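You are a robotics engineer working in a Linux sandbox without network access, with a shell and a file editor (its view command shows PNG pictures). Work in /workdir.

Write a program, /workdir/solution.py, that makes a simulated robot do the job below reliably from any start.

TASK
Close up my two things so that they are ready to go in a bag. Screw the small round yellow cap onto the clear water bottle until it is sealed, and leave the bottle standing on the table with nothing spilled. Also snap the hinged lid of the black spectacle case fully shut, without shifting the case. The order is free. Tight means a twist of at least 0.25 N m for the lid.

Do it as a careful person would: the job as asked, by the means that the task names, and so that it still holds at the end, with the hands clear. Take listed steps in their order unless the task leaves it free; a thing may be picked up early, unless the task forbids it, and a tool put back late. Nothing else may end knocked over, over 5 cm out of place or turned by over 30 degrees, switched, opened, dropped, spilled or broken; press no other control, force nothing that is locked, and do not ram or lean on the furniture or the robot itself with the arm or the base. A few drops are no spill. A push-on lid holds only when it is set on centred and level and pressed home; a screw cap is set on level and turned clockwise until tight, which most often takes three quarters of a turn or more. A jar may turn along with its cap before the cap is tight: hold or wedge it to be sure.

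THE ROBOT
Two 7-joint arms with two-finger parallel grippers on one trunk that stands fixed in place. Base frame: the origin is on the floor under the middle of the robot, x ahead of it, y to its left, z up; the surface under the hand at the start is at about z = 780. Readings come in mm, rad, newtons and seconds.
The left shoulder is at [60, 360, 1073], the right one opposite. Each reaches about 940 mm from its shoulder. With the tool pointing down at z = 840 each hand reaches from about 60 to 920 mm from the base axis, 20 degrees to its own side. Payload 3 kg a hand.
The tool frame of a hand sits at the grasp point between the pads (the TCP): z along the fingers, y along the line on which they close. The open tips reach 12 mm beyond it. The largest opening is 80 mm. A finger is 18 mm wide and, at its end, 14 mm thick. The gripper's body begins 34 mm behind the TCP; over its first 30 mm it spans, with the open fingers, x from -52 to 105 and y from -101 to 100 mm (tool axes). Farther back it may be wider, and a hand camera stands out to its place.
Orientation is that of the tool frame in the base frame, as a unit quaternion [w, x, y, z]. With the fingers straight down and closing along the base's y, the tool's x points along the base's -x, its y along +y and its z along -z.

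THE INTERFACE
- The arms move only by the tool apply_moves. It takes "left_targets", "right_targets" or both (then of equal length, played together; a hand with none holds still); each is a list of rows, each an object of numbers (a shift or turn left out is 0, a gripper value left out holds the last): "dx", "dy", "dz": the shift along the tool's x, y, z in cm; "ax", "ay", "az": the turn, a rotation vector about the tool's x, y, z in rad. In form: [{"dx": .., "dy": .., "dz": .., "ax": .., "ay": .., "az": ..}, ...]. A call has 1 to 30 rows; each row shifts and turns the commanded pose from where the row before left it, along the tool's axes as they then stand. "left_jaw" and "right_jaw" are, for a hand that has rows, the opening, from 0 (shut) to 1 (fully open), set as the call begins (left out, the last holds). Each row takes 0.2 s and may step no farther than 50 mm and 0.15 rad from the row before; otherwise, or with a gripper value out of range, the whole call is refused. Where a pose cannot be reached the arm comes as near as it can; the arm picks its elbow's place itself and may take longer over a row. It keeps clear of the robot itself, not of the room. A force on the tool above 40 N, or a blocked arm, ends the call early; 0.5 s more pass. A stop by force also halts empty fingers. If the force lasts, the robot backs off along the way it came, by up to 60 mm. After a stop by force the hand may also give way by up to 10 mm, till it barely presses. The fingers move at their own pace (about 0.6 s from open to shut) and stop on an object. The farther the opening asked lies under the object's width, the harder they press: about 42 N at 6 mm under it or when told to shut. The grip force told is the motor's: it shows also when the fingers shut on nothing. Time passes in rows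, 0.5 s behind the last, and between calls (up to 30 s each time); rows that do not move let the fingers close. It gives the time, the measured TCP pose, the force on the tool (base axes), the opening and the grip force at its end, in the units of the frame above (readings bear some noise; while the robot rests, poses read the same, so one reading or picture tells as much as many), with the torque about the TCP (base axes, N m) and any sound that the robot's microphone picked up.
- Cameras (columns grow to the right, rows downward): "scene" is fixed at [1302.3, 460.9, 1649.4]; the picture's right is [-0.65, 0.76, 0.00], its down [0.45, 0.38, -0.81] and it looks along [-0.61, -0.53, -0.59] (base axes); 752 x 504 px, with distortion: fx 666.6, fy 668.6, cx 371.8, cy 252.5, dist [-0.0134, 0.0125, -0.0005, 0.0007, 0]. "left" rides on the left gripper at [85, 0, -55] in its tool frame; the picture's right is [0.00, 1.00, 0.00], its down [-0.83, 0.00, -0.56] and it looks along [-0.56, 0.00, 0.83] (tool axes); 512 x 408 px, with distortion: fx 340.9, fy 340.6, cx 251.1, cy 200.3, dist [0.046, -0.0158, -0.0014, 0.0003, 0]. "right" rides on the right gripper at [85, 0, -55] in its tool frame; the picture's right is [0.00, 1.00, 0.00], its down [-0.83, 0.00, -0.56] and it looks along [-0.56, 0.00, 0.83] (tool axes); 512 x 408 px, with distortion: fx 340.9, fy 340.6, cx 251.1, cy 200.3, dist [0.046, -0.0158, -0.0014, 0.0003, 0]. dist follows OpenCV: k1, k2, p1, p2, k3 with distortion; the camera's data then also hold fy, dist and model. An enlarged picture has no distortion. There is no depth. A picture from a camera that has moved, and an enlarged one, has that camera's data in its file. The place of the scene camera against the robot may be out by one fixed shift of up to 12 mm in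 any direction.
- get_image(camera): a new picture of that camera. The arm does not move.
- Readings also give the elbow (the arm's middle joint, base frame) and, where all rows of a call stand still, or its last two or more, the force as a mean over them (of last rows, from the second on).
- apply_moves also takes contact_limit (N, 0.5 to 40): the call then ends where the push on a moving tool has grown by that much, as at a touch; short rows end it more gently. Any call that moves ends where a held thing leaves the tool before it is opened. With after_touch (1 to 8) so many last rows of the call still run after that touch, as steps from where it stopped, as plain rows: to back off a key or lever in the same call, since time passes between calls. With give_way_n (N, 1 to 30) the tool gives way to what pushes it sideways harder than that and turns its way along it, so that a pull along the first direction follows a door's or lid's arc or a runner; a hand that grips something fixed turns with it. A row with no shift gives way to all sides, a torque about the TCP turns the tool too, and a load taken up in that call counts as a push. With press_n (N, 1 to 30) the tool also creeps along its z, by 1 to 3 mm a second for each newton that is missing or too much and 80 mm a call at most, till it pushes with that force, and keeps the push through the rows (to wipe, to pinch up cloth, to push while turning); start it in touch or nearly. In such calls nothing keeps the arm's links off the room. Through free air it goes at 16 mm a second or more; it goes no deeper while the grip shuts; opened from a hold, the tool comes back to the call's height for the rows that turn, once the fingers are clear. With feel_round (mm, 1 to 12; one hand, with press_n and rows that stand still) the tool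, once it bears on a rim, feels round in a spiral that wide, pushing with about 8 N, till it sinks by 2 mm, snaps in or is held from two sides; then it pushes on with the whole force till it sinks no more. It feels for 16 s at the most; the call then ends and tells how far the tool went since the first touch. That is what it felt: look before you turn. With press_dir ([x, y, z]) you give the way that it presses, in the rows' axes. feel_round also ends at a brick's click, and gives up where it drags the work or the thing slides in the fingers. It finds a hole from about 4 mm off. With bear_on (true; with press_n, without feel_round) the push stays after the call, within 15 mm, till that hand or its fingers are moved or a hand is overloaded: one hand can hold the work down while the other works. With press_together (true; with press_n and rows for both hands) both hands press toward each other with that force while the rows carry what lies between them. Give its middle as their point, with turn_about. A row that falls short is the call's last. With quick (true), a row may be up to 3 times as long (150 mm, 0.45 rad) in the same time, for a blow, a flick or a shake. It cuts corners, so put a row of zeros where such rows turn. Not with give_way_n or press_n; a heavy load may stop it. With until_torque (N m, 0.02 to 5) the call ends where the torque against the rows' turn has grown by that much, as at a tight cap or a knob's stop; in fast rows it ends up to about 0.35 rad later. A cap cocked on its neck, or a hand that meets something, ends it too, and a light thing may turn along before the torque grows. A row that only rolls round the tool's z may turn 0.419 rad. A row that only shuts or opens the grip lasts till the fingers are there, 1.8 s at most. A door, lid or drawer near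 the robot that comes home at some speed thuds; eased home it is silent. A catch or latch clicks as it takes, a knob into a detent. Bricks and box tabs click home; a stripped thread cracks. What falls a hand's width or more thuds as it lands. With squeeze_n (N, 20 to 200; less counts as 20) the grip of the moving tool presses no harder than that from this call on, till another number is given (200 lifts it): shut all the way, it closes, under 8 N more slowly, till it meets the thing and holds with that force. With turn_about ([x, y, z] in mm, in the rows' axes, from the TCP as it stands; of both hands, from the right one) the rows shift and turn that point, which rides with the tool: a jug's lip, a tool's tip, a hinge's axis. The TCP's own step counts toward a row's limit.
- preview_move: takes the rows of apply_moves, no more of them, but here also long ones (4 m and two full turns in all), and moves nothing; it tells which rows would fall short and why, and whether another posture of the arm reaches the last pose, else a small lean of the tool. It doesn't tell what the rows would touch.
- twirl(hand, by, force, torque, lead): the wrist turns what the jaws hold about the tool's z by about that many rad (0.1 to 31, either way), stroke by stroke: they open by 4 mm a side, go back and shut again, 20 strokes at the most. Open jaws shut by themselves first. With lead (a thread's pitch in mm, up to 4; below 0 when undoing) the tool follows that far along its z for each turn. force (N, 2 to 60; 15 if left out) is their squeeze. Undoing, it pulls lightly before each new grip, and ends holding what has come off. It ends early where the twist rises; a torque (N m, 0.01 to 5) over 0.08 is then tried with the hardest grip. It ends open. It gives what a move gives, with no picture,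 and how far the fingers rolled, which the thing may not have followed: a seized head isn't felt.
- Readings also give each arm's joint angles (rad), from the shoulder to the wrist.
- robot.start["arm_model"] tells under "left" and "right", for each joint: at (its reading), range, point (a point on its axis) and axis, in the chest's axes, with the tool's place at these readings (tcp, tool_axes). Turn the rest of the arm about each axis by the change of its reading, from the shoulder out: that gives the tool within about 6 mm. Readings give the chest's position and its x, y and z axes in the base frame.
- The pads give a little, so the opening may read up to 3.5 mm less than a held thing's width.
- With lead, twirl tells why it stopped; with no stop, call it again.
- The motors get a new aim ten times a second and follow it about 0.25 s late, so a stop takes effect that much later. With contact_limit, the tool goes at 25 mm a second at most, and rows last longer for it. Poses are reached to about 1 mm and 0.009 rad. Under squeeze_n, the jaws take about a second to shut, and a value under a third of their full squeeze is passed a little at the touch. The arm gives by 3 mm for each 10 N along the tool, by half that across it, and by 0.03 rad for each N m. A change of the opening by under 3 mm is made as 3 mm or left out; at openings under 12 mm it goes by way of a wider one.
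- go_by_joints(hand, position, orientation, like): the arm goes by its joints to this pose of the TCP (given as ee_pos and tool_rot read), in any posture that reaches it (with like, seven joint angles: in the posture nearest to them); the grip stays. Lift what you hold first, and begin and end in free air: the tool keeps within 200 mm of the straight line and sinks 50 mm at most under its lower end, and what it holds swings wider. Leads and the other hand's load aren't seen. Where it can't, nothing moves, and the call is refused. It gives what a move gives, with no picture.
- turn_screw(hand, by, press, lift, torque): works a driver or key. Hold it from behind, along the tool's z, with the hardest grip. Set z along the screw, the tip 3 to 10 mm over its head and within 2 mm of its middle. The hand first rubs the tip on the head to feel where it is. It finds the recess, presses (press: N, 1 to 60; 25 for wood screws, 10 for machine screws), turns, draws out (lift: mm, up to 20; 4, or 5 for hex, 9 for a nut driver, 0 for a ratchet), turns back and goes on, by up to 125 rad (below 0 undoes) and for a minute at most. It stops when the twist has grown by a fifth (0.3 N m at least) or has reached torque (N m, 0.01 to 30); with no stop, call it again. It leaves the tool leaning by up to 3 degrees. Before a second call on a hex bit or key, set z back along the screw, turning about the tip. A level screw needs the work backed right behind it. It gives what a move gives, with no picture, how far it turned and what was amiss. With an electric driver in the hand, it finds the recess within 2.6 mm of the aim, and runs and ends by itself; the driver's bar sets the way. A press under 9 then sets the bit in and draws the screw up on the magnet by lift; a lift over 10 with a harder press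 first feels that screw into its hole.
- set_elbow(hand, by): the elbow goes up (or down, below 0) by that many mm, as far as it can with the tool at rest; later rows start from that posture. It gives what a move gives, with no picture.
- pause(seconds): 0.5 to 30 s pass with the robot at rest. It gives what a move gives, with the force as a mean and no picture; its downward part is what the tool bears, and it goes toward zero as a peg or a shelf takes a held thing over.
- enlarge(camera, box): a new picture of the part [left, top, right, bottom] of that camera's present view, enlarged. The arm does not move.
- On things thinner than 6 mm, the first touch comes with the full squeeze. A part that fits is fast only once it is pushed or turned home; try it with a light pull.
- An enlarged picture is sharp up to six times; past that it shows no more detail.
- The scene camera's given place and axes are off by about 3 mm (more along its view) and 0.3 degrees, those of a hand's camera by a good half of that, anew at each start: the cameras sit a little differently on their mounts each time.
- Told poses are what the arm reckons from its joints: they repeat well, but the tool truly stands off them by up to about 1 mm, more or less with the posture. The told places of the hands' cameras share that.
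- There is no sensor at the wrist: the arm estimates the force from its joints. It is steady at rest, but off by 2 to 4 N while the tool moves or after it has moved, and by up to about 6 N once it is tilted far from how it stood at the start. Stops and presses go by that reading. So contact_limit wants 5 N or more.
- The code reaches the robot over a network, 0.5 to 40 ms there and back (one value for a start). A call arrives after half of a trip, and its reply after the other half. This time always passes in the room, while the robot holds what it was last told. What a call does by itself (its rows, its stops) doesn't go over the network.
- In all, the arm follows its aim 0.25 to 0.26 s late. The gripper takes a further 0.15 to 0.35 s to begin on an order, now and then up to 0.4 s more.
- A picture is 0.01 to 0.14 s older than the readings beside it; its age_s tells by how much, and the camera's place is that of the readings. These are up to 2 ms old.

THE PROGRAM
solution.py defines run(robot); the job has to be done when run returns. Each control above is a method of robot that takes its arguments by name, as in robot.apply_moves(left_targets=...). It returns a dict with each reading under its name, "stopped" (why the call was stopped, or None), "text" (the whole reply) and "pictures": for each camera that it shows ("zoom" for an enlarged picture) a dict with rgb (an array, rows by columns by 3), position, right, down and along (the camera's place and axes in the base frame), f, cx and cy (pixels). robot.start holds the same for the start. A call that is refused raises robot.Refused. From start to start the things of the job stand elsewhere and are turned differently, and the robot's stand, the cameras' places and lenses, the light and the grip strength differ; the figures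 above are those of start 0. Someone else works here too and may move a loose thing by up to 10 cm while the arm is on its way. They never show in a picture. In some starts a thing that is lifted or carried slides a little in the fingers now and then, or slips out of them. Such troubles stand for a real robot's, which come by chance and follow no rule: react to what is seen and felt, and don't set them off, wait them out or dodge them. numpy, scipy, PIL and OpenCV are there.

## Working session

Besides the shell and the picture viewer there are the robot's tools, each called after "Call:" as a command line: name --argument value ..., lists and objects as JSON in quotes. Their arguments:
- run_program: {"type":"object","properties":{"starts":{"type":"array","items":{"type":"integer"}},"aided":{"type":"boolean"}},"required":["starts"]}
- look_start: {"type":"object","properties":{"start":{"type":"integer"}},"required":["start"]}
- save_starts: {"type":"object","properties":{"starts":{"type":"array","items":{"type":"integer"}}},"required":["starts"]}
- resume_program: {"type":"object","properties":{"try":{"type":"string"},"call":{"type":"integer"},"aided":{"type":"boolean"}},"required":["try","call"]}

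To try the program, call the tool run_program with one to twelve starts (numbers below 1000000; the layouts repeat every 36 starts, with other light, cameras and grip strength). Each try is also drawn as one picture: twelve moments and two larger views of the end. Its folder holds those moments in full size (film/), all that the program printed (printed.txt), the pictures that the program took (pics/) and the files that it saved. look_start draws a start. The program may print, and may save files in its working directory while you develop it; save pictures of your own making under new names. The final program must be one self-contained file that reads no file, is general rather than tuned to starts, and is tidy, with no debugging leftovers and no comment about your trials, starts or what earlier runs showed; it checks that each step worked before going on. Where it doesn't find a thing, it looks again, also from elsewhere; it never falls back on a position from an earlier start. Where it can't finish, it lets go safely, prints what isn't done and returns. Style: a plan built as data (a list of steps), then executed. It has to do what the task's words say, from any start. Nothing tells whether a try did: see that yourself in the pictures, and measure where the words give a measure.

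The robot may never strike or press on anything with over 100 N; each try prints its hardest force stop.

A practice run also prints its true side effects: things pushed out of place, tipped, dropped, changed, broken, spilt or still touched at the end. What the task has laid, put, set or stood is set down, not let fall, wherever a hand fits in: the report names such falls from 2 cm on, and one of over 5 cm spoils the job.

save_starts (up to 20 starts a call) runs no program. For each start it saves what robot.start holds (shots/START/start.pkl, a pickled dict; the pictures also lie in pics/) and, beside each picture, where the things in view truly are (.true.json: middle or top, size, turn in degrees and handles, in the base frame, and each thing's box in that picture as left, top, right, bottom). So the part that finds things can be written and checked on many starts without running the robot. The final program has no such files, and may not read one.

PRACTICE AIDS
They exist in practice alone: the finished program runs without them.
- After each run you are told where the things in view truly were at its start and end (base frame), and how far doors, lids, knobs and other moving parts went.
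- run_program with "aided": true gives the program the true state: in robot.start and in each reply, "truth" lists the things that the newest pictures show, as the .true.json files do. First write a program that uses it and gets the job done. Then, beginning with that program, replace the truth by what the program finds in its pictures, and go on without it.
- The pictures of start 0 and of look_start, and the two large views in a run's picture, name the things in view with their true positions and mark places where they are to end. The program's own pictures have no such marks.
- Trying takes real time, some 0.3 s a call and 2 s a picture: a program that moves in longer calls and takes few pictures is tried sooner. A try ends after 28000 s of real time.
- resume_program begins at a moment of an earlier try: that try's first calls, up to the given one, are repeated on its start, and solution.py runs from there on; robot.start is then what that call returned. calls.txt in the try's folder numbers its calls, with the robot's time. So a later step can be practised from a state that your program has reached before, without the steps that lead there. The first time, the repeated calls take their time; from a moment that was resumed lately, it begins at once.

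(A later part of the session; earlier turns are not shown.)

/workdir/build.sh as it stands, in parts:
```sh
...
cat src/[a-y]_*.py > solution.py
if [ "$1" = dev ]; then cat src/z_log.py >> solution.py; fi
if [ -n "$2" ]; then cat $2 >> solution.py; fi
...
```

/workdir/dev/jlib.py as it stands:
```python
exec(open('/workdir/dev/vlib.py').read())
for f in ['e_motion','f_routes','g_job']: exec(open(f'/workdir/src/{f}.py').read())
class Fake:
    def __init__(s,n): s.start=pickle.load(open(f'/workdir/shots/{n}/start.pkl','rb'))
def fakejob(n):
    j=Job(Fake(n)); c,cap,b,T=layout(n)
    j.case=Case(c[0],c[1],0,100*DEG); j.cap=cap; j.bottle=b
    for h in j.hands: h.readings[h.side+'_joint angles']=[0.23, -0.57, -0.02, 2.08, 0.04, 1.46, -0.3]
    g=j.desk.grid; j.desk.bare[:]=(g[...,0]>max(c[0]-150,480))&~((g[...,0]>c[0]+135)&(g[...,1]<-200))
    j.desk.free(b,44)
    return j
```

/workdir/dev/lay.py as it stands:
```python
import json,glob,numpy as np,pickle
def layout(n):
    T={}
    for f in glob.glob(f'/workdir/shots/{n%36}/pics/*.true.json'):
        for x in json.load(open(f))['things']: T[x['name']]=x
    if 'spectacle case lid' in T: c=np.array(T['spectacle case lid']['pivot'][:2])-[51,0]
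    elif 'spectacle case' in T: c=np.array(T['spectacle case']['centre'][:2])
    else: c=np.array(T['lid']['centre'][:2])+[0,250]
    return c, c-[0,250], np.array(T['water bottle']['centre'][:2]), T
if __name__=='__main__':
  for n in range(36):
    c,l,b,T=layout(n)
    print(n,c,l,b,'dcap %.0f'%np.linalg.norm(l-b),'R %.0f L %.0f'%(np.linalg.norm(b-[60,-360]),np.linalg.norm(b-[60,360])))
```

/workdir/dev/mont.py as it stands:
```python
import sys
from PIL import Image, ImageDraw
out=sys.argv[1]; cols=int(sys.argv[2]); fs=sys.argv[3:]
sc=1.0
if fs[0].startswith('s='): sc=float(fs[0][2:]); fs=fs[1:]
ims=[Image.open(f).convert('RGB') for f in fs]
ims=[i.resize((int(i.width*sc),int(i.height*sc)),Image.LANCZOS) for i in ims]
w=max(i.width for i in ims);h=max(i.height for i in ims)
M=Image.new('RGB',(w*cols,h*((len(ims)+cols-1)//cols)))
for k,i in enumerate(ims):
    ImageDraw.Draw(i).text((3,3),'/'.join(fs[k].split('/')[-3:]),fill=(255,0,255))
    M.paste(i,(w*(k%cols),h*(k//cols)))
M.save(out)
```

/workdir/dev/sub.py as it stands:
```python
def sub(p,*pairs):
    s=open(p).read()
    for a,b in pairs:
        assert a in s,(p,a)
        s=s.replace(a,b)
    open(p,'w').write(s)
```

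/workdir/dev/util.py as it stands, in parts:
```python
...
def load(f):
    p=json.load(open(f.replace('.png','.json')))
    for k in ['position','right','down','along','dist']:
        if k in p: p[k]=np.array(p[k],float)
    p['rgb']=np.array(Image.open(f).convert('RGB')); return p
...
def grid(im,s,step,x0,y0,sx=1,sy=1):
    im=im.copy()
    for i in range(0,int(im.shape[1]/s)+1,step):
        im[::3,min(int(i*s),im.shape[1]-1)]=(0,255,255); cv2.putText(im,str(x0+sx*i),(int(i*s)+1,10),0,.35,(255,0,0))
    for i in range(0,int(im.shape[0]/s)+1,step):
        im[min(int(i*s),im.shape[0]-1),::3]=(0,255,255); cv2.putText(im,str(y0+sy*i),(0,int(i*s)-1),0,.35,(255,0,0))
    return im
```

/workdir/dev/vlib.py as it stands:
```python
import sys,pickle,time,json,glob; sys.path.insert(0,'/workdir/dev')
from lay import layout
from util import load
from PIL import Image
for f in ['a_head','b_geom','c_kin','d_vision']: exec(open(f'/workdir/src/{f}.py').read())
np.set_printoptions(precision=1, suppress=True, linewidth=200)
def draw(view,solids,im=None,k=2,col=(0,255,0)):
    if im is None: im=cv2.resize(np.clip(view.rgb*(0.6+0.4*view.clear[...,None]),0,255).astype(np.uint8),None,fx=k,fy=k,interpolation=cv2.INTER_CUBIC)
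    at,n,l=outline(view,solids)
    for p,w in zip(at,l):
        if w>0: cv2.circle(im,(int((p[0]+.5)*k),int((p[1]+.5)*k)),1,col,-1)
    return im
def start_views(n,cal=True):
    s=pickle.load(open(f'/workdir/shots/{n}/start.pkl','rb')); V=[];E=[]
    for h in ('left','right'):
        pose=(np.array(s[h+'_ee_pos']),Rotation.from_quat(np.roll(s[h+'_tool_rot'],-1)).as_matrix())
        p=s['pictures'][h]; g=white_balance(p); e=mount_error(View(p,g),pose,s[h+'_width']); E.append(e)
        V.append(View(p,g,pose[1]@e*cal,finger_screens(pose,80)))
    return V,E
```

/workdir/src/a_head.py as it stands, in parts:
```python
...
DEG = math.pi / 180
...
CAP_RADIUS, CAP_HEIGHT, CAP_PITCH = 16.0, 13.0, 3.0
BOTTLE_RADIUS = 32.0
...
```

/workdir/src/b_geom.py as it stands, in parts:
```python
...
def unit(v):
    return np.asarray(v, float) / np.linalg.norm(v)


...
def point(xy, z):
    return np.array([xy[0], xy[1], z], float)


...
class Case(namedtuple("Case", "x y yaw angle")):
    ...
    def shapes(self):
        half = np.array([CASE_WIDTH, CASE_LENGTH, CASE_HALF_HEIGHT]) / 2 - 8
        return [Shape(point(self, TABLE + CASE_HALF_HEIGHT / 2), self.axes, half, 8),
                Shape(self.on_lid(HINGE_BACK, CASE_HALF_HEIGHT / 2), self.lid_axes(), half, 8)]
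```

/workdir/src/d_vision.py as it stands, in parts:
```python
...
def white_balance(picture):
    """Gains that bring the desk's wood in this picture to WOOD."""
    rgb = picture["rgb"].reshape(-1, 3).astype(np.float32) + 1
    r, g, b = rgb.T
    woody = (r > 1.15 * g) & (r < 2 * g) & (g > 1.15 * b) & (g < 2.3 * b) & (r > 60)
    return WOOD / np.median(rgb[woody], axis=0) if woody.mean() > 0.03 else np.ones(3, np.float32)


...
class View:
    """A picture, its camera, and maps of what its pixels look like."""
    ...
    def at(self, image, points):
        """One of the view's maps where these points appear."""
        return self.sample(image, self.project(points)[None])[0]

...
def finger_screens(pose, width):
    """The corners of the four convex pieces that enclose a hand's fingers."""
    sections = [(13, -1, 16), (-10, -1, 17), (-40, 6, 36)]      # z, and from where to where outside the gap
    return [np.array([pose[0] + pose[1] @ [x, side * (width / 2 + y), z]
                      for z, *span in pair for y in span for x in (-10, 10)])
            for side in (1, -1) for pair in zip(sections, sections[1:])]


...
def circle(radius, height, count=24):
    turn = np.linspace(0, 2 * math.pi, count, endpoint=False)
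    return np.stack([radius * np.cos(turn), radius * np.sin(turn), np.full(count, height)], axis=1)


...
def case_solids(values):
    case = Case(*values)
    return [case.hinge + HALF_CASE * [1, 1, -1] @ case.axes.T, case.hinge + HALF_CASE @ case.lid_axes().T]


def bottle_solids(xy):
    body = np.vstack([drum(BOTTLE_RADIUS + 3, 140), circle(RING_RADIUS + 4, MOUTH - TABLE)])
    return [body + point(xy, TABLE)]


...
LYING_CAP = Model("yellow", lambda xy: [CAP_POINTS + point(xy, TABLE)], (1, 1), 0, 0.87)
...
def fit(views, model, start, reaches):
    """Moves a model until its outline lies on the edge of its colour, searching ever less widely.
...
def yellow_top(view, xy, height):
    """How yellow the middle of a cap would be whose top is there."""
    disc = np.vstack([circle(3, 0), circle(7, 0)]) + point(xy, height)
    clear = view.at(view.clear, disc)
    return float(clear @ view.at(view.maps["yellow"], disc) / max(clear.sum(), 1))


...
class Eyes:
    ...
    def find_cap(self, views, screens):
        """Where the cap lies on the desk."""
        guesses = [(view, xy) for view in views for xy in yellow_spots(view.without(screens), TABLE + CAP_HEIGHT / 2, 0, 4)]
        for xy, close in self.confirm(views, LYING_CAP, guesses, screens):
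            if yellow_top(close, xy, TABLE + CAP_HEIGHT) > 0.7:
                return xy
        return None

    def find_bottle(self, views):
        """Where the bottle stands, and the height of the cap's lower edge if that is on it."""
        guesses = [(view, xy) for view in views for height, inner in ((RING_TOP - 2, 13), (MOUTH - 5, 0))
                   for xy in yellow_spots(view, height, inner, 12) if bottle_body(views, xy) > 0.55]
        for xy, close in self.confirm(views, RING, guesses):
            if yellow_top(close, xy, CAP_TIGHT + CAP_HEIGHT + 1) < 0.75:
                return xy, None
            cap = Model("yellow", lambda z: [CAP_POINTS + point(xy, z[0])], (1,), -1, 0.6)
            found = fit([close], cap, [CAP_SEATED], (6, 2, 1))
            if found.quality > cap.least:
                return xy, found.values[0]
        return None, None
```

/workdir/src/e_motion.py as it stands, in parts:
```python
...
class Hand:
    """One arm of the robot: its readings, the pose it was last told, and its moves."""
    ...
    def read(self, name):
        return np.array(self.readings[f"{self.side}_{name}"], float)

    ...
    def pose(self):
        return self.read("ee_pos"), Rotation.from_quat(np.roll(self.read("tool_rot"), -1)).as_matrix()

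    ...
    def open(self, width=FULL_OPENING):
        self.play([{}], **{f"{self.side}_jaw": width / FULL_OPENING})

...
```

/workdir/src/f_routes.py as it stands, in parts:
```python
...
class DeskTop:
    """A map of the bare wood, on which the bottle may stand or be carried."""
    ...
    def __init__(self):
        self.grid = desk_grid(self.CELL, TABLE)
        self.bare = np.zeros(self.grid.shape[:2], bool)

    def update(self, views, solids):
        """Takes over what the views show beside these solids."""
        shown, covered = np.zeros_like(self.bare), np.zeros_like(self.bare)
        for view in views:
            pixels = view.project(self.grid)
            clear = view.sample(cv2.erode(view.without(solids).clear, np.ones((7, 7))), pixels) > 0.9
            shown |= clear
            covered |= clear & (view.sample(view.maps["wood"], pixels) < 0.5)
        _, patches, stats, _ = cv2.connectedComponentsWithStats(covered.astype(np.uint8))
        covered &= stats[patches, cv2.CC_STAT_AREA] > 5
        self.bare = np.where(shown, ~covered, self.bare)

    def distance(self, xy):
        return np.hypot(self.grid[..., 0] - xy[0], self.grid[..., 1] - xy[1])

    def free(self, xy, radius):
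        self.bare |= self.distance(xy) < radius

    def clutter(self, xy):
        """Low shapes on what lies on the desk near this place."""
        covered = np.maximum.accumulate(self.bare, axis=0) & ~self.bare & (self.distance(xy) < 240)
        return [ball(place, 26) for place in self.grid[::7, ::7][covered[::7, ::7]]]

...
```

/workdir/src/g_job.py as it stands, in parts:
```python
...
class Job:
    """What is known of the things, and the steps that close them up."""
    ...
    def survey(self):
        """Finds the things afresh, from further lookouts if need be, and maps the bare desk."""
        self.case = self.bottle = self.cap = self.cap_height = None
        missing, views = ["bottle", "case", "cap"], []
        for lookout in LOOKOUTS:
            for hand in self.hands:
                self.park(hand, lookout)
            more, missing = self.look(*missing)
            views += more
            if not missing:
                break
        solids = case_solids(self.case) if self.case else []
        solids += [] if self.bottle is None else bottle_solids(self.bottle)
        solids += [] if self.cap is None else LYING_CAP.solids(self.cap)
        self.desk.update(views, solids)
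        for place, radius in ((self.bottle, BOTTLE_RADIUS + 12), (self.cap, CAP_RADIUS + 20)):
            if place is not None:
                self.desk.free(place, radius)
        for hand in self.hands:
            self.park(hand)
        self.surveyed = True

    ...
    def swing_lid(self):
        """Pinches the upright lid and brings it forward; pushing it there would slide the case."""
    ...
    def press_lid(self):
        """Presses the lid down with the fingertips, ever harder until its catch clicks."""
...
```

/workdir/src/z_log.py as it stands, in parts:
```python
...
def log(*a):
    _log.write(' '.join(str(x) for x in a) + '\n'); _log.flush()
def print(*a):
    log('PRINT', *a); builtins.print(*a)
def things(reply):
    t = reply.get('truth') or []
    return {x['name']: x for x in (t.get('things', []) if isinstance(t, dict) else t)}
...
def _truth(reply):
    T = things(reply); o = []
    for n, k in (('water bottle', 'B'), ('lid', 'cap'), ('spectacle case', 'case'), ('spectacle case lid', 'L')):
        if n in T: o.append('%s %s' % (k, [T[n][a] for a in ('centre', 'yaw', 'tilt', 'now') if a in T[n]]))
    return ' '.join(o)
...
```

Call:
run_program --starts '[16,17]' --aided true

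```text
start 16: the program ran to its end; ended at 249 s after 215 calls; force stops 0; side effects: none; picture: runs/018_start16/film.png
truly, at the start (base frame, mm): water bottle middle [621.0, 82.0, 886.0], turned -86.0 degrees; spectacle case lid middle [765.0, 223.0, 848.0], turned to 100.0 degrees (shut 0.0, open 100.0); lid middle [690.0, -27.0, 786.0], turned -90.0 degrees
truly, at the end (base frame, mm): water bottle middle [618.0, 91.0, 887.0], turned -84.0 degrees; spectacle case lid middle [692.0, 222.0, 817.0], turned to -0.0 degrees (shut 0.0, open 100.0)
truly, parts that move: spectacle case lid turns from 0 (shut) to 100 (open) degrees: 100 at the start, -0 to 100 on the way, -0 at the end; poetry book cover turns from 0 (shut) to 180 (open) degrees: -0 at the start, -0 to -0 on the way, -0 at the end; left table drawer slides from 0 (shut) to 330 (open) mm: 0 at the start, 0 to 0 on the way, 0 at the end; middle table drawer slides from 0 (shut) to 330 (open) mm: 0 at the start, 0 to 0 on the way, 0 at the end; kitchen scale tare button slides from 0 (shut) to 2 (open) mm: -0 at the start, -0 to -0 on the way, -0 at the end
Could not take the cap: the cap is no longer where it was.
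Could not take the cap: the cap is no longer where it was.
Could not take the cap: the cap is no longer where it was.
Could not take the cap: the cap is no longer where it was.
Could not take the cap: the cap is no longer where it was.
Could not take the cap: the cap is no longer where it was.
Could not check the result: the bottle is not sealed.
Could not check the result: the bottle is not sealed.
Not done: the bottle is not sealed.

start 17: the program ran to its end; ended at 68 s after 93 calls; force stops 0; side effects: none; picture: runs/018_start17/film.png
truly, at the start (base frame, mm): water bottle middle [943.0, 171.0, 886.0], turned -48.0 degrees; spectacle case lid middle [865.0, 220.0, 848.0], turned to 100.0 degrees (shut 0.0, open 100.0)
truly, at the end (base frame, mm): water bottle middle [943.0, 171.0, 886.0], turned -48.0 degrees; spectacle case lid middle [799.0, 221.0, 817.0], turned to -0.0 degrees (shut 0.0, open 100.0)
truly, parts that move: spectacle case lid turns from 0 (shut) to 100 (open) degrees: 100 at the start, -0 to 100 on the way, -0 at the end; poetry book cover turns from 0 (shut) to 180 (open) degrees: -0 at the start, -0 to -0 on the way, -0 at the end; left table drawer slides from 0 (shut) to 330 (open) mm: 0 at the start, 0 to 0 on the way, 0 at the end; middle table drawer slides from 0 (shut) to 330 (open) mm: 0 at the start, 0 to 0 on the way, 0 at the end
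Could not make room to work: there is no way to carry the bottle to a fitting place.
Could not make room to work: there is no way to carry the bottle to a fitting place.
Could not make room to work: there is no way to carry the bottle to a fitting place.
Could not make room to work: there is no way to carry the bottle to a fitting place.
Could not make room to work: there is no way to carry the bottle to a fitting place.
Could not hold the bottle: the hands have no room at the bottle.
Could not hold the bottle: the hands have no room at the bottle.
Could not hold the bottle: the hands have no room at the bottle.
Could not hold the bottle: the hands have no room at the bottle.
Could not hold the bottle: the hands have no room at the bottle.
Could not hold the bottle: the hands have no room at the bottle.
Could not check the result: the bottle is not sealed.
Could not check the result: the bottle is not sealed.
Not done: the bottle is not sealed.
```

```bash
cd /workdir && cat > dev/lg.sh <<'E'
#!/bin/bash
# lg.sh run 'pattern' nlines
grep -m1 -A${3:-30} "$2" /workdir/runs/$1/log.txt | grep -v "truth r" | sed -e "s/'left_targets'/rows/; s/'right_targets'/rows/; s/ q \[[^]]*\]//; s/'press_dir': \[[^]]*\]//; s/apply_moves/mv/; s/  */ /g" | cut -c1-${4:-230}
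E
chmod +x dev/lg.sh; dev/lg.sh 018_start16 "STEP hold" 24; dev/lg.sh 018_start17 "STEP bring" 30; ls runs/018_start16/pics | sed -n 20,70p | grep png | tr '\n' ' '
```

```text
STEP hold the bottle
 47.9 l mv {rows: 1, 'left_jaw': 1.0} tcp [ 450.1 275.2 1300.1] w 79.9 F [ 1. -0.8 0. ]
 51.9 l go_by_joints {} tcp [ 559.8 80.2 1068.2] w 79.9 F [-1.2 2.9 2.5]
 truth l B [[621.0, 82.0, 886.0], -86.0, 0] cap [[690.0, -27.0, 786.0], -90.0, 0] case [[692.0, 222.0, 790.0], -90.0, 0] L [[692.0, 222.0, 817.0], -0.0]
 LOOK ('bottle', 'case', 'cap') missing ['case'] case [691.6 223.1 0.5 2.4] bottle [622.2 83.6] capz None cap [688.4 -25. ] cpu 0.6
 54.6 l mv {rows: 7} tcp [562. 84. 876.7] w 79.9 F [-0.8 3. 2.3]
 55.9 l mv {rows: 4} tcp [617.3 83.1 877.5] w 79.9 F [-2.2 2.8 1.4]
 57.8 l mv {rows: 1, 'left_jaw': 0.0, 'squeeze_n': 25} tcp [617.3 83. 877.6] w 56.3 F [-2.7 2.6 3.8]
 cpu 1.2
STEP take the cap
 59.0 r mv {rows: 1, 'right_jaw': 0.7} tcp [ 449.9 -275.2 1300.1] w 56.1 F [ 0.8 0. -0.3]
 61.8 r go_by_joints {} tcp [ 688.3 -25.1 1067.8] w 56.1 F [ 0.2 -0.2 0.7]
 truth l B [[621.0, 84.0, 887.0], -85.0, 0] cap [[690.0, -27.0, 786.0], -90.0, 0] case [[692.0, 222.0, 790.0], -90.0, 0] L [[692.0, 222.0, 817.0], -0.0]
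 LOOK ('cap', 'case') missing [] case [693.3 221.2 -0.8 4.1] bottle [622.2 83.6] capz None cap [689.5 -27.3] cpu 0.2
 64.3 r mv {rows: 8} tcp [690.5 -26.8 849.6] w 56.1 F [-0.6 -0.3 0.3]
 cpu 0.5
PRINT Could not take the cap: the cap is no longer where it was.
 65.6 r mv {rows: 1, 'right_jaw': 1.0} tcp [689.8 -27.2 848.8] w 80.1 F [-0.4 0. 0.2]
 67.5 r mv {rows: 7} tcp [ 689.5 -27.2 1068. ] w 80.1 F [ 0.2 -1.4 -0.5]
 68.7 l mv {rows: 1, 'left_jaw': 0.9949999999999999} tcp [617.1 83.4 877.2] w 79.4 F [-1.1 3.5 1.5]
 70.8 l mv {rows: 8} tcp [ 562.4 84.3 1068.4] w 79.4 F [0. 2.5 2.2]
STEP find the things
STEP bring the lid forward
 13.6 l mv {rows: 1, 'left_jaw': 0.925} tcp [ 450. 275.1 1300. ] w 74.0 F [-2.8 0.4 0.6]
 17.4 l go_by_joints {} tcp [ 848. 243.6 1067.6] w 74.0 F [-2.9 0.7 -1.2]
 truth l B [[943.0, 171.0, 886.0], -48.0, 0] cap [[790.0, -30.0, 786.0], -90.0, 0] case [[790.0, 220.0, 790.0], -90.0, 0] L [[865.0, 220.0, 848.0], 100.0]
 LOOK ('case', 'bottle', 'case') missing [] case [788.5 218.9 -0.3 100.9] bottle [942.5 170.7] capz None cap [789.8 -30.2] cpu 0.4
 19.4 l mv {rows: 5} tcp [855.1 243.7 933.9] w 74.0 F [-2.3 0.4 0.6]
 20.7 l mv {rows: 4} tcp [862.1 243.5 879.6] w 74.0 F [-2.1 1.4 -0.4]
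 23.4 l mv {rows: 1, 'left_jaw': 0.0, 'squeeze_n': 30} tcp [861.9 242.9 881. ] w 4.6 F [-1.8 0.8 1.3]
 27.5 l mv {rows: 18} tcp [809.3 243.6 876.2] w 4.6 F [-2.3 -0.4 -0.7]
 29.2 l mv {rows: 1, 'left_jaw': 0.65} tcp [808.8 243.9 876.8] w 52.4 F [-2.4 0. 0.8]
 31.7 l mv {rows: 10} tcp [ 770. 245. 1068.8] w 52.4 F [-2.2 0.8 -1.6]
 35.1 l go_by_joints {} tcp [ 449.8 275.1 1300.1] w 52.4 F [-0.3 -0.7 0.2]
 truth l B [[943.0, 171.0, 886.0], -48.0, 0] L [[827.0, 221.0, 850.0], 50.1]
 LOOK ('case',) missing [] case [794.9 220.5 -1. 49.3] bottle [942.5 170.7] capz None cap [789.8 -30.2] cpu 0.1
 cpu 1.3
STEP snap the lid shut
 37.4 l mv {rows: 1, 'left_jaw': 0.0} tcp [ 449.9 274.9 1300.1] w 0.0 F [-0.4 -1.4 0.2]
 40.6 l go_by_joints {} tcp [ 818. 220.5 1068.1] w 0.0 F [-1.6 1.9 -0.7]
 truth l B [[943.0, 171.0, 886.0], -48.0, 0] cap [[790.0, -30.0, 786.0], -90.0, 0] case [[797.0, 221.0, 790.0], -90.0, 0] L [[827.0, 221.0, 850.0], 50.1]
 LOOK ('case', 'bottle', 'case') missing [] case [795.8 220.4 -0.5 50.6] bottle [944.2 172.7] capz None cap [789.8 -30.2] cpu 0.4
 42.9 l mv {rows: 7} tcp [820. 219.3 901.8] w 0.0 F [-1.3 0.4 0.6]
 46.0 l mv {rows: 13} tcp [755.9 220.7 834.9] w 0.0 F [-1. 0.8 1.4] heard: click
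 47.7 l mv {rows: 6, 'press_n': 8, } tcp [756.7 220.4 834.6] w 0.0 F [-2.7 0.7 7.3]
 49.8 l mv {rows: 8} tcp [ 756.6 219.7 1063.6] w 0.0 F [-0.1 0.3 -0.1]
 51.5 l mv {rows: 1, 'left_jaw': 1.0} tcp [ 756.6 219.6 1063.4] w 79.6 F [-0.6 0.1 0.3]
 54.0 l go_by_joints {} tcp [ 449.7 275.5 1299.8] w 79.6 F [-0.6 -0.5 -0.6]
 truth l B [[943.0, 171.0, 886.0], -48.0, 0] L [[799.0, 221.0, 817.0], -0.0]
012_zoom.png 023_left.png 024_right.png 027_left.png 028_right.png 029_zoom.png 039_left.png 040_right.png 044_left.png 045_right.png 046_zoom.png 047_zoom.png 054_left.png 055_right.png 056_zoom.png 059_right.png 060_zoom.png 069_left.png 070_right.png 071_zoom.png 072_zoom.png 076_left.png 077_right.png 078_zoom.png 079_zoom.png 086_left.png 
```

```bash
cd /workdir && P=runs/018_start16/pics; python dev/mont.py /tmp/m.png 3 $P/044_left.png $P/054_left.png $P/055_right.png $P/059_right.png $P/060_zoom.png runs/018_start17/pics/00[34]_left.png
```

```text
(no output)
```

View /tmp/m.png

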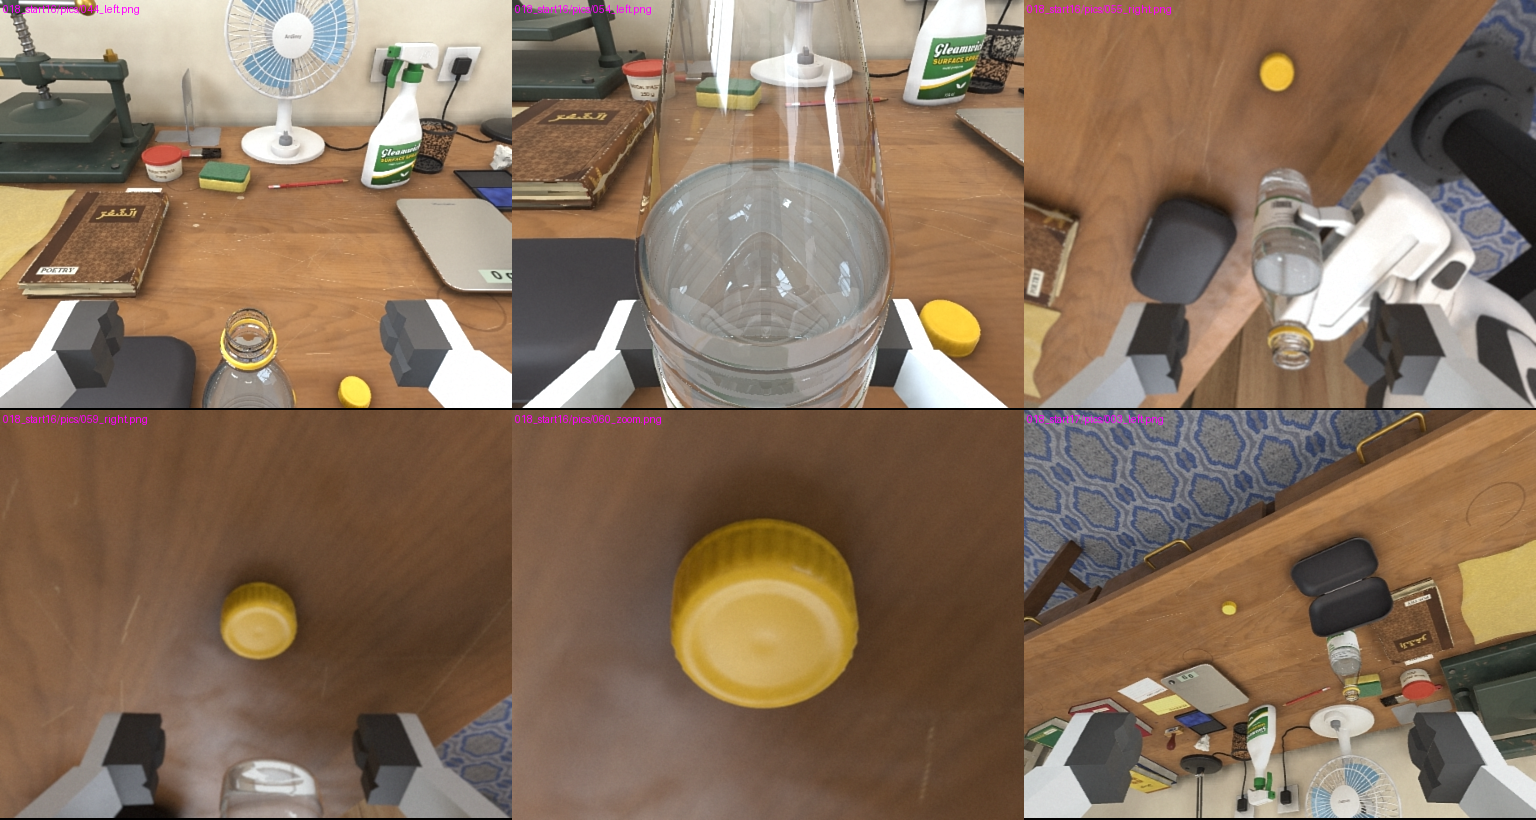

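```bash
cd /workdir && cat >> dev/vlib.py <<'E'
def runview(run,name,side=None,width=80):
    side=side or name.split('_')[1]
    d=f'/workdir/runs/{run}/pics/'
    f0=glob.glob(d+f'000_{side}.png') or sorted(glob.glob(d+f'*_{side}.png'))
    g=white_balance(load(f0[0])); p=load(d+name+'.png')
    scr=[]
    if 'zoom' not in name:
        A=np.array([p['right'],p['down'],p['along']]).T; C=np.array([[0,1,0],unit([-.83,0,-.56]),unit([-.56,0,.83])]).T
        R=A@C.T; scr=finger_screens((p['position']-R@[85,0,-55],R),width)
    return View(p,g,0,scr)
E
cat > /tmp/a.py <<'E'
exec(open('/workdir/dev/jlib.py').read())
v=runview('018_start16','060_zoom','right'); f=fit([v],LYING_CAP,[689,-27],(5,2,1)); print(f,yellow_top(v,f.values,793))
print(v.rgb[220,255],v.rgb[140,255],v.rgb[50,50])
V=[runview('018_start17',n) for n in ('003_left','004_right')]
j=fakejob(17); j.desk=DeskTop(); j.desk.update(V,case_solids(j.case)+bottle_solids(j.bottle)+LYING_CAP.solids(j.cap)); j.desk.free(j.bottle,44); j.desk.free(j.cap,36)
room=j.desk.room(j.case.shapes())
im=np.stack([j.desk.bare*255,(room>37)*255,(j.desk.distance(j.bottle)<32)*255],-1).astype(np.uint8)[::-1,::-1]
Image.fromarray(np.hstack([cv2.resize(im,(666,410),interpolation=0),np.repeat(v.maps['yellow'][...,None]*255,3,2).astype(np.uint8)])).save('/tmp/m.png')
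E
python /tmp/a.py
```

```text
Sighting(values=array([687.1, -27.7]), quality=np.float64(1.0000000000000002), seen=np.float64(0.999999999998374)) 0.48122918605804443
[232.2 191.6 112.6] [139.6  96.7   8.7] [136.8  96.7  68.5]
```

View /tmp/m.png

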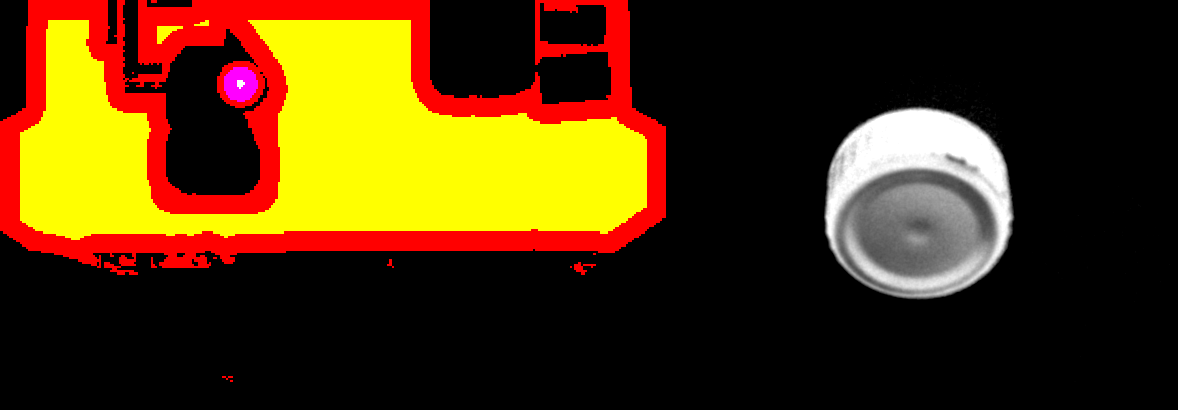

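```bash
cd /workdir && python - <<'E'
exec(open('dev/sub.py').read())
sub('src/d_vision.py',('''    """How yellow the middle of a cap would be whose top is there."""
    disc = np.vstack([circle(3, 0), circle(7, 0)]) + point(xy, height)
    clear = view.at(view.clear, disc)
    return float(clear @ view.at(view.maps["yellow"], disc) / max(clear.sum(), 1))''','''    """The yellow share of the place where a cap's top would be."""
    disc = np.vstack([circle(radius, 0) for radius in (4, 8, 12)]) + point(xy, height)
    clear = view.at(view.clear, disc)
    return float(clear @ (view.at(view.maps["yellow"], disc) > 0.15) / max(clear.sum(), 1))'''),
("TABLE + CAP_HEIGHT) > 0.7:","TABLE + CAP_HEIGHT) > 0.6:"),("CAP_HEIGHT + 1) < 0.75:","CAP_HEIGHT + 1) < 0.65:"))
sub('src/f_routes.py',('''        self.bare = np.zeros(self.grid.shape[:2], bool)
''','''        self.bare, self.covered = np.zeros((2, *self.grid.shape[:2]), bool)
'''),('''        self.bare = np.where(shown, ~covered, self.bare)
''','''        self.bare, self.covered = np.where(shown, [~covered, covered], [self.bare, self.covered])
'''),('''        self.bare |= self.distance(xy) < radius
''','''        """Takes the desk under a thing of this radius as bare, and what the thing hides close by."""
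        distance = self.distance(xy)
        self.bare |= (distance < radius + 12) | ((distance < 2.6 * radius) & ~self.covered)
'''),("np.maximum.accumulate(self.bare, axis=0) & ~self.bare &","np.maximum.accumulate(self.bare, axis=0) & self.covered &"))
sub('src/g_job.py',("((self.bottle, BOTTLE_RADIUS + 12), (self.cap, CAP_RADIUS + 20))","((self.bottle, BOTTLE_RADIUS), (self.cap, CAP_RADIUS))"))
sub('dev/jlib.py',("j.desk.free(b,44)","j.desk.covered=~j.desk.bare; j.desk.free(b,32)"))
sub('src/z_log.py',("'tilt', 'now')","'tilt', 'now', 'pivot')"))
E
cat > /tmp/x.py <<'E'
def run(robot):
    job = Job(robot); job.survey()
    call = Hand.call
    def c2(self, name, **kw):
        r = call(self, name, **kw)
        if self.pose[0][2] < 950:
            T = things(robot.get_image(camera='scene')); L = T.get('spectacle case lid'); C = T.get('spectacle case')
            if L:
                d = self.pose[0] - L['pivot']; a = L['now'] * DEG
                log('     >> pivot', L['pivot'], 'angle', L['now'], 'r %.1f n %.1f' % (-d[0] * math.cos(a) + d[2] * math.sin(a), d[0] * math.sin(a) + d[2] * math.cos(a)), 'tool %.1f' % (math.atan2(-self.pose[1][2, 2], self.pose[1][0, 2]) / DEG), C and (C['yaw'], C['tilt']))
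        return r
    Hand.call = c2
    mv = Hand.attempt
    def att(self, poses, **o):
        if len(poses) < 8: return mv(self, poses, **o)
        for i in range(0, len(poses), 3):
            s = mv(self, poses[i:i + 3], **o)
            if s: return s
    Hand.attempt = att
    job.swing_lid(); job.press_lid()
E
./build.sh dev /tmp/x.py
```

```text
(no output)
```

Call:
run_program --starts '[16,17,12]' --aided true

```text
start 16: the program ran to its end; ended at 50 s after 53 calls; force stops 0; side effects: none; picture: runs/019_start16/film.png
truly, at the start (base frame, mm): water bottle middle [621.0, 82.0, 886.0], turned -86.0 degrees; spectacle case lid middle [765.0, 223.0, 848.0], turned to 100.0 degrees (shut 0.0, open 100.0); lid middle [690.0, -27.0, 786.0], turned -90.0 degrees
truly, at the end (base frame, mm): water bottle middle [621.0, 82.0, 886.0], turned -86.0 degrees; spectacle case lid middle [691.0, 223.0, 817.0], turned to -0.0 degrees (shut 0.0, open 100.0)
truly, parts that move: spectacle case lid turns from 0 (shut) to 100 (open) degrees: 100 at the start, -0 to 100 on the way, -0 at the end; poetry book cover turns from 0 (shut) to 180 (open) degrees: -0 at the start, -0 to -0 on the way, -0 at the end; left table drawer slides from 0 (shut) to 330 (open) mm: 0 at the start, 0 to 0 on the way, 0 at the end; middle table drawer slides from 0 (shut) to 330 (open) mm: 0 at the start, 0 to 0 on the way, 0 at the end

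start 17: the program ran to its end; ended at 49 s after 53 calls; force stops 0; side effects: none; picture: runs/019_start17/film.png
truly, at the start (base frame, mm): water bottle middle [943.0, 171.0, 886.0], turned -48.0 degrees; spectacle case lid middle [865.0, 220.0, 848.0], turned to 100.0 degrees (shut 0.0, open 100.0)
truly, at the end (base frame, mm): water bottle middle [943.0, 171.0, 886.0], turned -48.0 degrees; spectacle case lid middle [800.0, 219.0, 817.0], turned to -0.0 degrees (shut 0.0, open 100.0)
truly, parts that move: spectacle case lid turns from 0 (shut) to 100 (open) degrees: 100 at the start, -0 to 100 on the way, -0 at the end; poetry book cover turns from 0 (shut) to 180 (open) degrees: -0 at the start, -0 to -0 on the way, -0 at the end; left table drawer slides from 0 (shut) to 330 (open) mm: 0 at the start, 0 to 0 on the way, 0 at the end; middle table drawer slides from 0 (shut) to 330 (open) mm: 0 at the start, 0 to 0 on the way, 0 at the end

start 12: the program ran to its end; ended at 48 s after 54 calls; force stops 0; side effects: none; picture: runs/019_start12/film.png
truly, at the start (base frame, mm): water bottle middle [810.0, -200.0, 886.0], turned 2.0 degrees; spectacle case lid middle [815.0, 7.0, 848.0], turned to 100.0 degrees (shut 0.0, open 100.0); spectacle case middle [740.0, 7.0, 790.0], turned -90.0 degrees; lid middle [740.0, -243.0, 786.0], turned -90.0 degrees
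truly, at the end (base frame, mm): water bottle middle [810.0, -200.0, 886.0], turned 2.0 degrees; spectacle case lid middle [750.0, 6.0, 817.0], turned to -0.0 degrees (shut 0.0, open 100.0)
truly, parts that move: spectacle case lid turns from 0 (shut) to 100 (open) degrees: 100 at the start, -0 to 100 on the way, -0 at the end; poetry book cover turns from 0 (shut) to 180 (open) degrees: -0 at the start, -0 to -0 on the way, -0 at the end; spray bottle trigger turns from 0 (shut) to 20 (open) degrees: -0 at the start, -0 to -0 on the way, -0 at the end; middle table drawer slides from 0 (shut) to 330 (open) mm: 0 at the start, 0 to 0 on the way, 0 at the end; kitchen scale tare button slides from 0 (shut) to 2 (open) mm: -0 at the start, -0 to -0 on the way, -0 at the end; left table drawer slides from 0 (shut) to 330 (open) mm: 0 at the start, 0 to 0 on the way, 0 at the end
```

```bash
cd /workdir && for n in 16 17 12; do echo == $n; grep -B1 ">>\|LOOK" runs/019_start$n/log.txt | grep -v "^--\|truth" | sed -e "s/ q \[[^]]*\]//; s/.*tcp/tcp/; s/bottle \[.*//" | paste -sd' ' | sed 's/ tcp/\ntcp/g; s/  */ /g' | cut -c1-190; done
```

```text
== 16
 LOOK ('bottle', 'case', 'cap') missing [] case [689.3 222.3 0.2 100.5] LOOK ('case', 'bottle', 'case') missing [] case [688.9 223.3 -0. 100.9] 
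tcp [774.9 223.3 929.4] w 73.9 F [-1.5 0.8 0.6] >> pivot [741.0, 223.0, 801.0] angle 100.0 r 132.3 n 11.1 tool 91.9 (-90.0, 0)
tcp [773. 223.8 873.8] w 73.9 F [-0.5 -1. 0.3] >> pivot [741.0, 223.0, 801.0] angle 100.0 r 77.3 n 18.9 tool 92.1 (-90.0, 0)
tcp [773.2 223.7 874. ] w 6.2 F [-0.4 -0.6 0.6] >> pivot [740.0, 223.0, 801.0] angle 100.0 r 77.7 n 20.0 tool 92.0 (-90.0, 1)
tcp [751.7 223.4 880.3] w 6.2 F [0.6 0.9 1. ] >> pivot [739.0, 223.0, 801.0] angle 85.5 r 78.1 n 18.9 tool 76.3 (-90.0, 0)
tcp [730. 223.3 880.8] w 6.2 F [2. 2.4 0. ] >> pivot [739.0, 223.0, 801.0] angle 69.9 r 78.0 n 19.0 tool 60.7 (-90.0, 0)
tcp [708.9 223.4 875.9] w 6.2 F [ 1.6 1.8 -0.2] >> pivot [738.0, 223.0, 801.0] angle 54.5 r 77.9 n 19.8 tool 45.2 (-90.0, 0)
tcp [709. 223.7 875.9] w 51.9 F [1.1 1.4 0.2] >> pivot [739.0, 223.0, 801.0] angle 54.5 r 78.4 n 19.1 tool 45.3 (-90.0, 0) LOOK ('case',) missing [] case [687.3 222.7 0. 54.9] LOOK ('case', 
tcp [720.3 223.3 903.9] w 0.0 F [ 0.2 -0.2 0.4] >> pivot [739.0, 223.0, 801.0] angle 54.5 r 94.6 n 44.5 tool 89.8 (-90.0, 0)
tcp [697.7 222.7 895.6] w 0.0 F [-0.4 0.7 -0.2] >> pivot [739.0, 223.0, 801.0] angle 46.4 r 97.0 n 35.3 tool 89.8 (-90.0, 0)
tcp [677.7 223. 881. ] w 0.0 F [ 0.9 1.1 -0.2] >> pivot [741.0, 223.0, 801.0] angle 32.1 r 96.1 n 34.1 tool 89.8 (-90.0, 0)
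tcp [662.7 222.9 863.2] w 0.0 F [0. 0.7 0.3] >> pivot [741.0, 223.0, 801.0] angle 18.3 r 93.9 n 34.5 tool 89.7 (-90.0, 0)
tcp [651.9 222.7 841.5] w 0.0 F [-0.4 0.9 0. ] >> pivot [741.0, 223.0, 801.0] angle 4.0 r 91.7 n 34.2 tool 89.8 (-90.0, 0)
tcp [649.8 223. 835. ] w 0.0 F [-2.7 2.8 10.1] heard: click >> pivot [742.0, 223.0, 801.0] angle -0.0 r 92.2 n 34.0 tool 89.8 (-90.0, 0)
tcp [650.4 222.8 835.1] w 0.0 F [-1.3 2.4 8.3] >> pivot [742.0, 223.0, 801.0] angle -0.0 r 91.6 n 34.1 tool 89.6 (-90.0, 0) LOOK ('case',) missing [] case [690.5 223.5 0. 1.9] 
== 17
 LOOK ('bottle', 'case', 'cap') missing [] case [787.6 218.9 -0.3 101.3] LOOK ('case', 'bottle', 'case') missing [] case [788.6 219.6 -0. 100.9] 
tcp [855.1 245.2 932.4] w 74.0 F [-1.8 -1.3 0.1] >> pivot [841.0, 220.0, 801.0] angle 100.0 r 131.9 n -8.9 tool 82.9 (-90.0, 0)
tcp [861.5 245.9 878.6] w 74.0 F [-2.2 -0.9 -0.4] >> pivot [841.0, 220.0, 801.0] angle 100.0 r 80.0 n 6.7 tool 82.9 (-90.0, 0)
tcp [861.4 245.9 880.5] w 4.4 F [-1.9 0.9 2.3] >> pivot [847.0, 220.0, 800.0] angle 77.5 r 75.5 n 31.5 tool 83.1 (-90.0, 9)
tcp [843.8 245.6 883.3] w 4.4 F [-1. 0.8 3. ] >> pivot [848.0, 220.0, 801.0] angle 73.7 r 80.2 n 19.1 tool 70.1 (-90.0, 0)
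tcp [826. 246.3 880.8] w 4.4 F [-1.8 0.7 -1. ] >> pivot [847.0, 220.0, 801.0] angle 61.6 r 80.2 n 19.5 tool 57.8 (-90.0, 0)
tcp [808.7 246. 875.9] w 4.4 F [-3.3 -0.3 0. ] >> pivot [847.0, 220.0, 803.0] angle 49.9 r 80.4 n 17.7 tool 45.1 (-90.0, 1)
tcp [808.8 246. 876.4] w 52.2 F [-2.5 -0.6 0.8] >> pivot [847.0, 220.0, 801.0] angle 49.8 r 82.2 n 19.5 tool 45.1 (-90.0, 0) LOOK ('case',) missing [] case [794. 219. -0.9 49.2] LOOK ('case'
tcp [819.1 219.3 902.7] w 0.0 F [-0.4 0.9 1. ] >> pivot [847.0, 220.0, 801.0] angle 49.8 r 95.7 n 44.3 tool 89.9 (-90.0, 0)
tcp [798.4 219.4 892.6] w 0.0 F [0. 0.4 0. ] >> pivot [847.0, 219.0, 801.0] angle 43.1 r 98.1 n 33.7 tool 89.9 (-90.0, 0)
tcp [781.1 219.2 878.6] w 0.0 F [-0.8 -0.2 0. ] >> pivot [848.0, 219.0, 801.0] angle 29.9 r 96.7 n 33.9 tool 89.9 (-90.0, 0)
tcp [767.9 219.6 861.8] w 0.0 F [-1.4 2.2 0.3] >> pivot [848.0, 219.0, 801.0] angle 17.6 r 94.7 n 33.7 tool 89.9 (-90.0, 0)
tcp [757.6 219.9 842.3] w 0.0 F [-0.7 0. -0.4] >> pivot [849.0, 219.0, 801.0] angle 4.5 r 94.4 n 34.0 tool 90.0 (-90.0, 0)
tcp [755.1 219.9 835.1] w 0.0 F [0.2 1. 1. ] heard: click >> pivot [849.0, 219.0, 801.0] angle -0.0 r 93.9 n 34.1 tool 90.0 (-90.0, 0)
tcp [756.7 219.7 834.6] w 0.0 F [-3.2 -0.4 9.7] >> pivot [850.0, 218.0, 801.0] angle -0.0 r 93.3 n 33.6 tool 89.8 (-90.0, 0) LOOK ('case',) missing [] case [797.8 219.2 -0.4 -2.8] 
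== 12
 LOOK ('bottle', 'case', 'cap') missing [] case [738.4 6.1 0.2 99. ] LOOK ('case', 'bottle', 'case') missing [] case [739.4 5.9 0. 100.6] 
tcp [788.5 6.7 933.8] w 74.0 F [-1.5 0. 1.2] >> pivot [791.0, 7.0, 801.0] angle 100.0 r 130.3 n -25.5 tool 75.8 (-90.0, 0)
tcp [802.2 6.7 880.5] w 74.0 F [-2. -0.2 1.3] >> pivot [791.0, 7.0, 801.0] angle 100.0 r 80.2 n -2.8 tool 75.8 (-90.0, 0)
tcp [801.6 6. 883.5] w 5.0 F [-0.6 -0.6 4.5] >> pivot [796.0, 6.0, 800.0] angle 72.5 r 78.0 n 30.4 tool 75.2 (-90.0, 8)
tcp [787.7 6.1 883.5] w 5.0 F [-1.1 -1.2 5.3] >> pivot [796.0, 6.0, 800.0] angle 64.4 r 78.9 n 28.6 tool 65.3 (-90.0, 6)
tcp [774.1 6.4 882. ] w 5.0 F [-1.1 -2.9 5.7] >> pivot [797.0, 6.0, 801.0] angle 60.5 r 81.8 n 20.0 tool 55.4 (-90.0, 0)
tcp [760.7 7. 877. ] w 5.0 F [-1.4 0.4 3.1] >> pivot [798.0, 6.0, 801.0] angle 50.5 r 82.4 n 19.6 tool 45.0 (-90.0, 0)
tcp [760.2 7. 875. ] w 51.7 F [-1.1 -2.1 -0.3] >> pivot [798.0, 6.0, 801.0] angle 50.4 r 81.1 n 18.0 tool 45.0 (-90.0, 0) LOOK ('case',) missing [] case [746. 5.3 0. 49.9] LOOK ('case', 'bot
tcp [769.6 8.1 903.5] w 0.0 F [-1.2 -2.3 -1.8] >> pivot [798.0, 6.0, 801.0] angle 50.4 r 97.1 n 43.5 tool 82.8 (-90.0, 0)
tcp [748.9 7.5 893.9] w 0.0 F [-1. 1.3 0. ] >> pivot [798.0, 6.0, 801.0] angle 43.7 r 99.7 n 33.2 tool 82.8 (-90.0, 0)
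tcp [731.7 7.2 879.7] w 0.0 F [ 0.1 -1.1 -0.2] >> pivot [799.0, 7.0, 801.0] angle 30.4 r 97.9 n 33.8 tool 82.8 (-90.0, 0)
tcp [717.9 7.7 862.2] w 0.0 F [ 0.7 -2. -0.7] >> pivot [800.0, 7.0, 801.0] angle 16.8 r 96.3 n 34.9 tool 82.9 (-90.0, 0)
tcp [707.6 7.6 843.1] w 0.0 F [ 0.5 -1.4 -1.3] >> pivot [800.0, 7.0, 801.0] angle 4.8 r 95.6 n 34.2 tool 82.8 (-90.0, 0)
tcp [705.9 7.4 835.9] w 0.0 F [-0.7 -0.5 0.6] heard: click >> pivot [801.0, 6.0, 801.0] angle -0.0 r 95.1 n 34.9 tool 82.9 (-90.0, 0)
tcp [706.5 7.4 834.5] w 0.0 F [-2.7 0.9 7.9] >> pivot [801.0, 6.0, 801.0] angle -0.0 r 94.5 n 33.5 tool 82.6 (-90.0, 0) LOOK ('case',) missing [] case [749.2 5.8 0.3 -2.5] 
```

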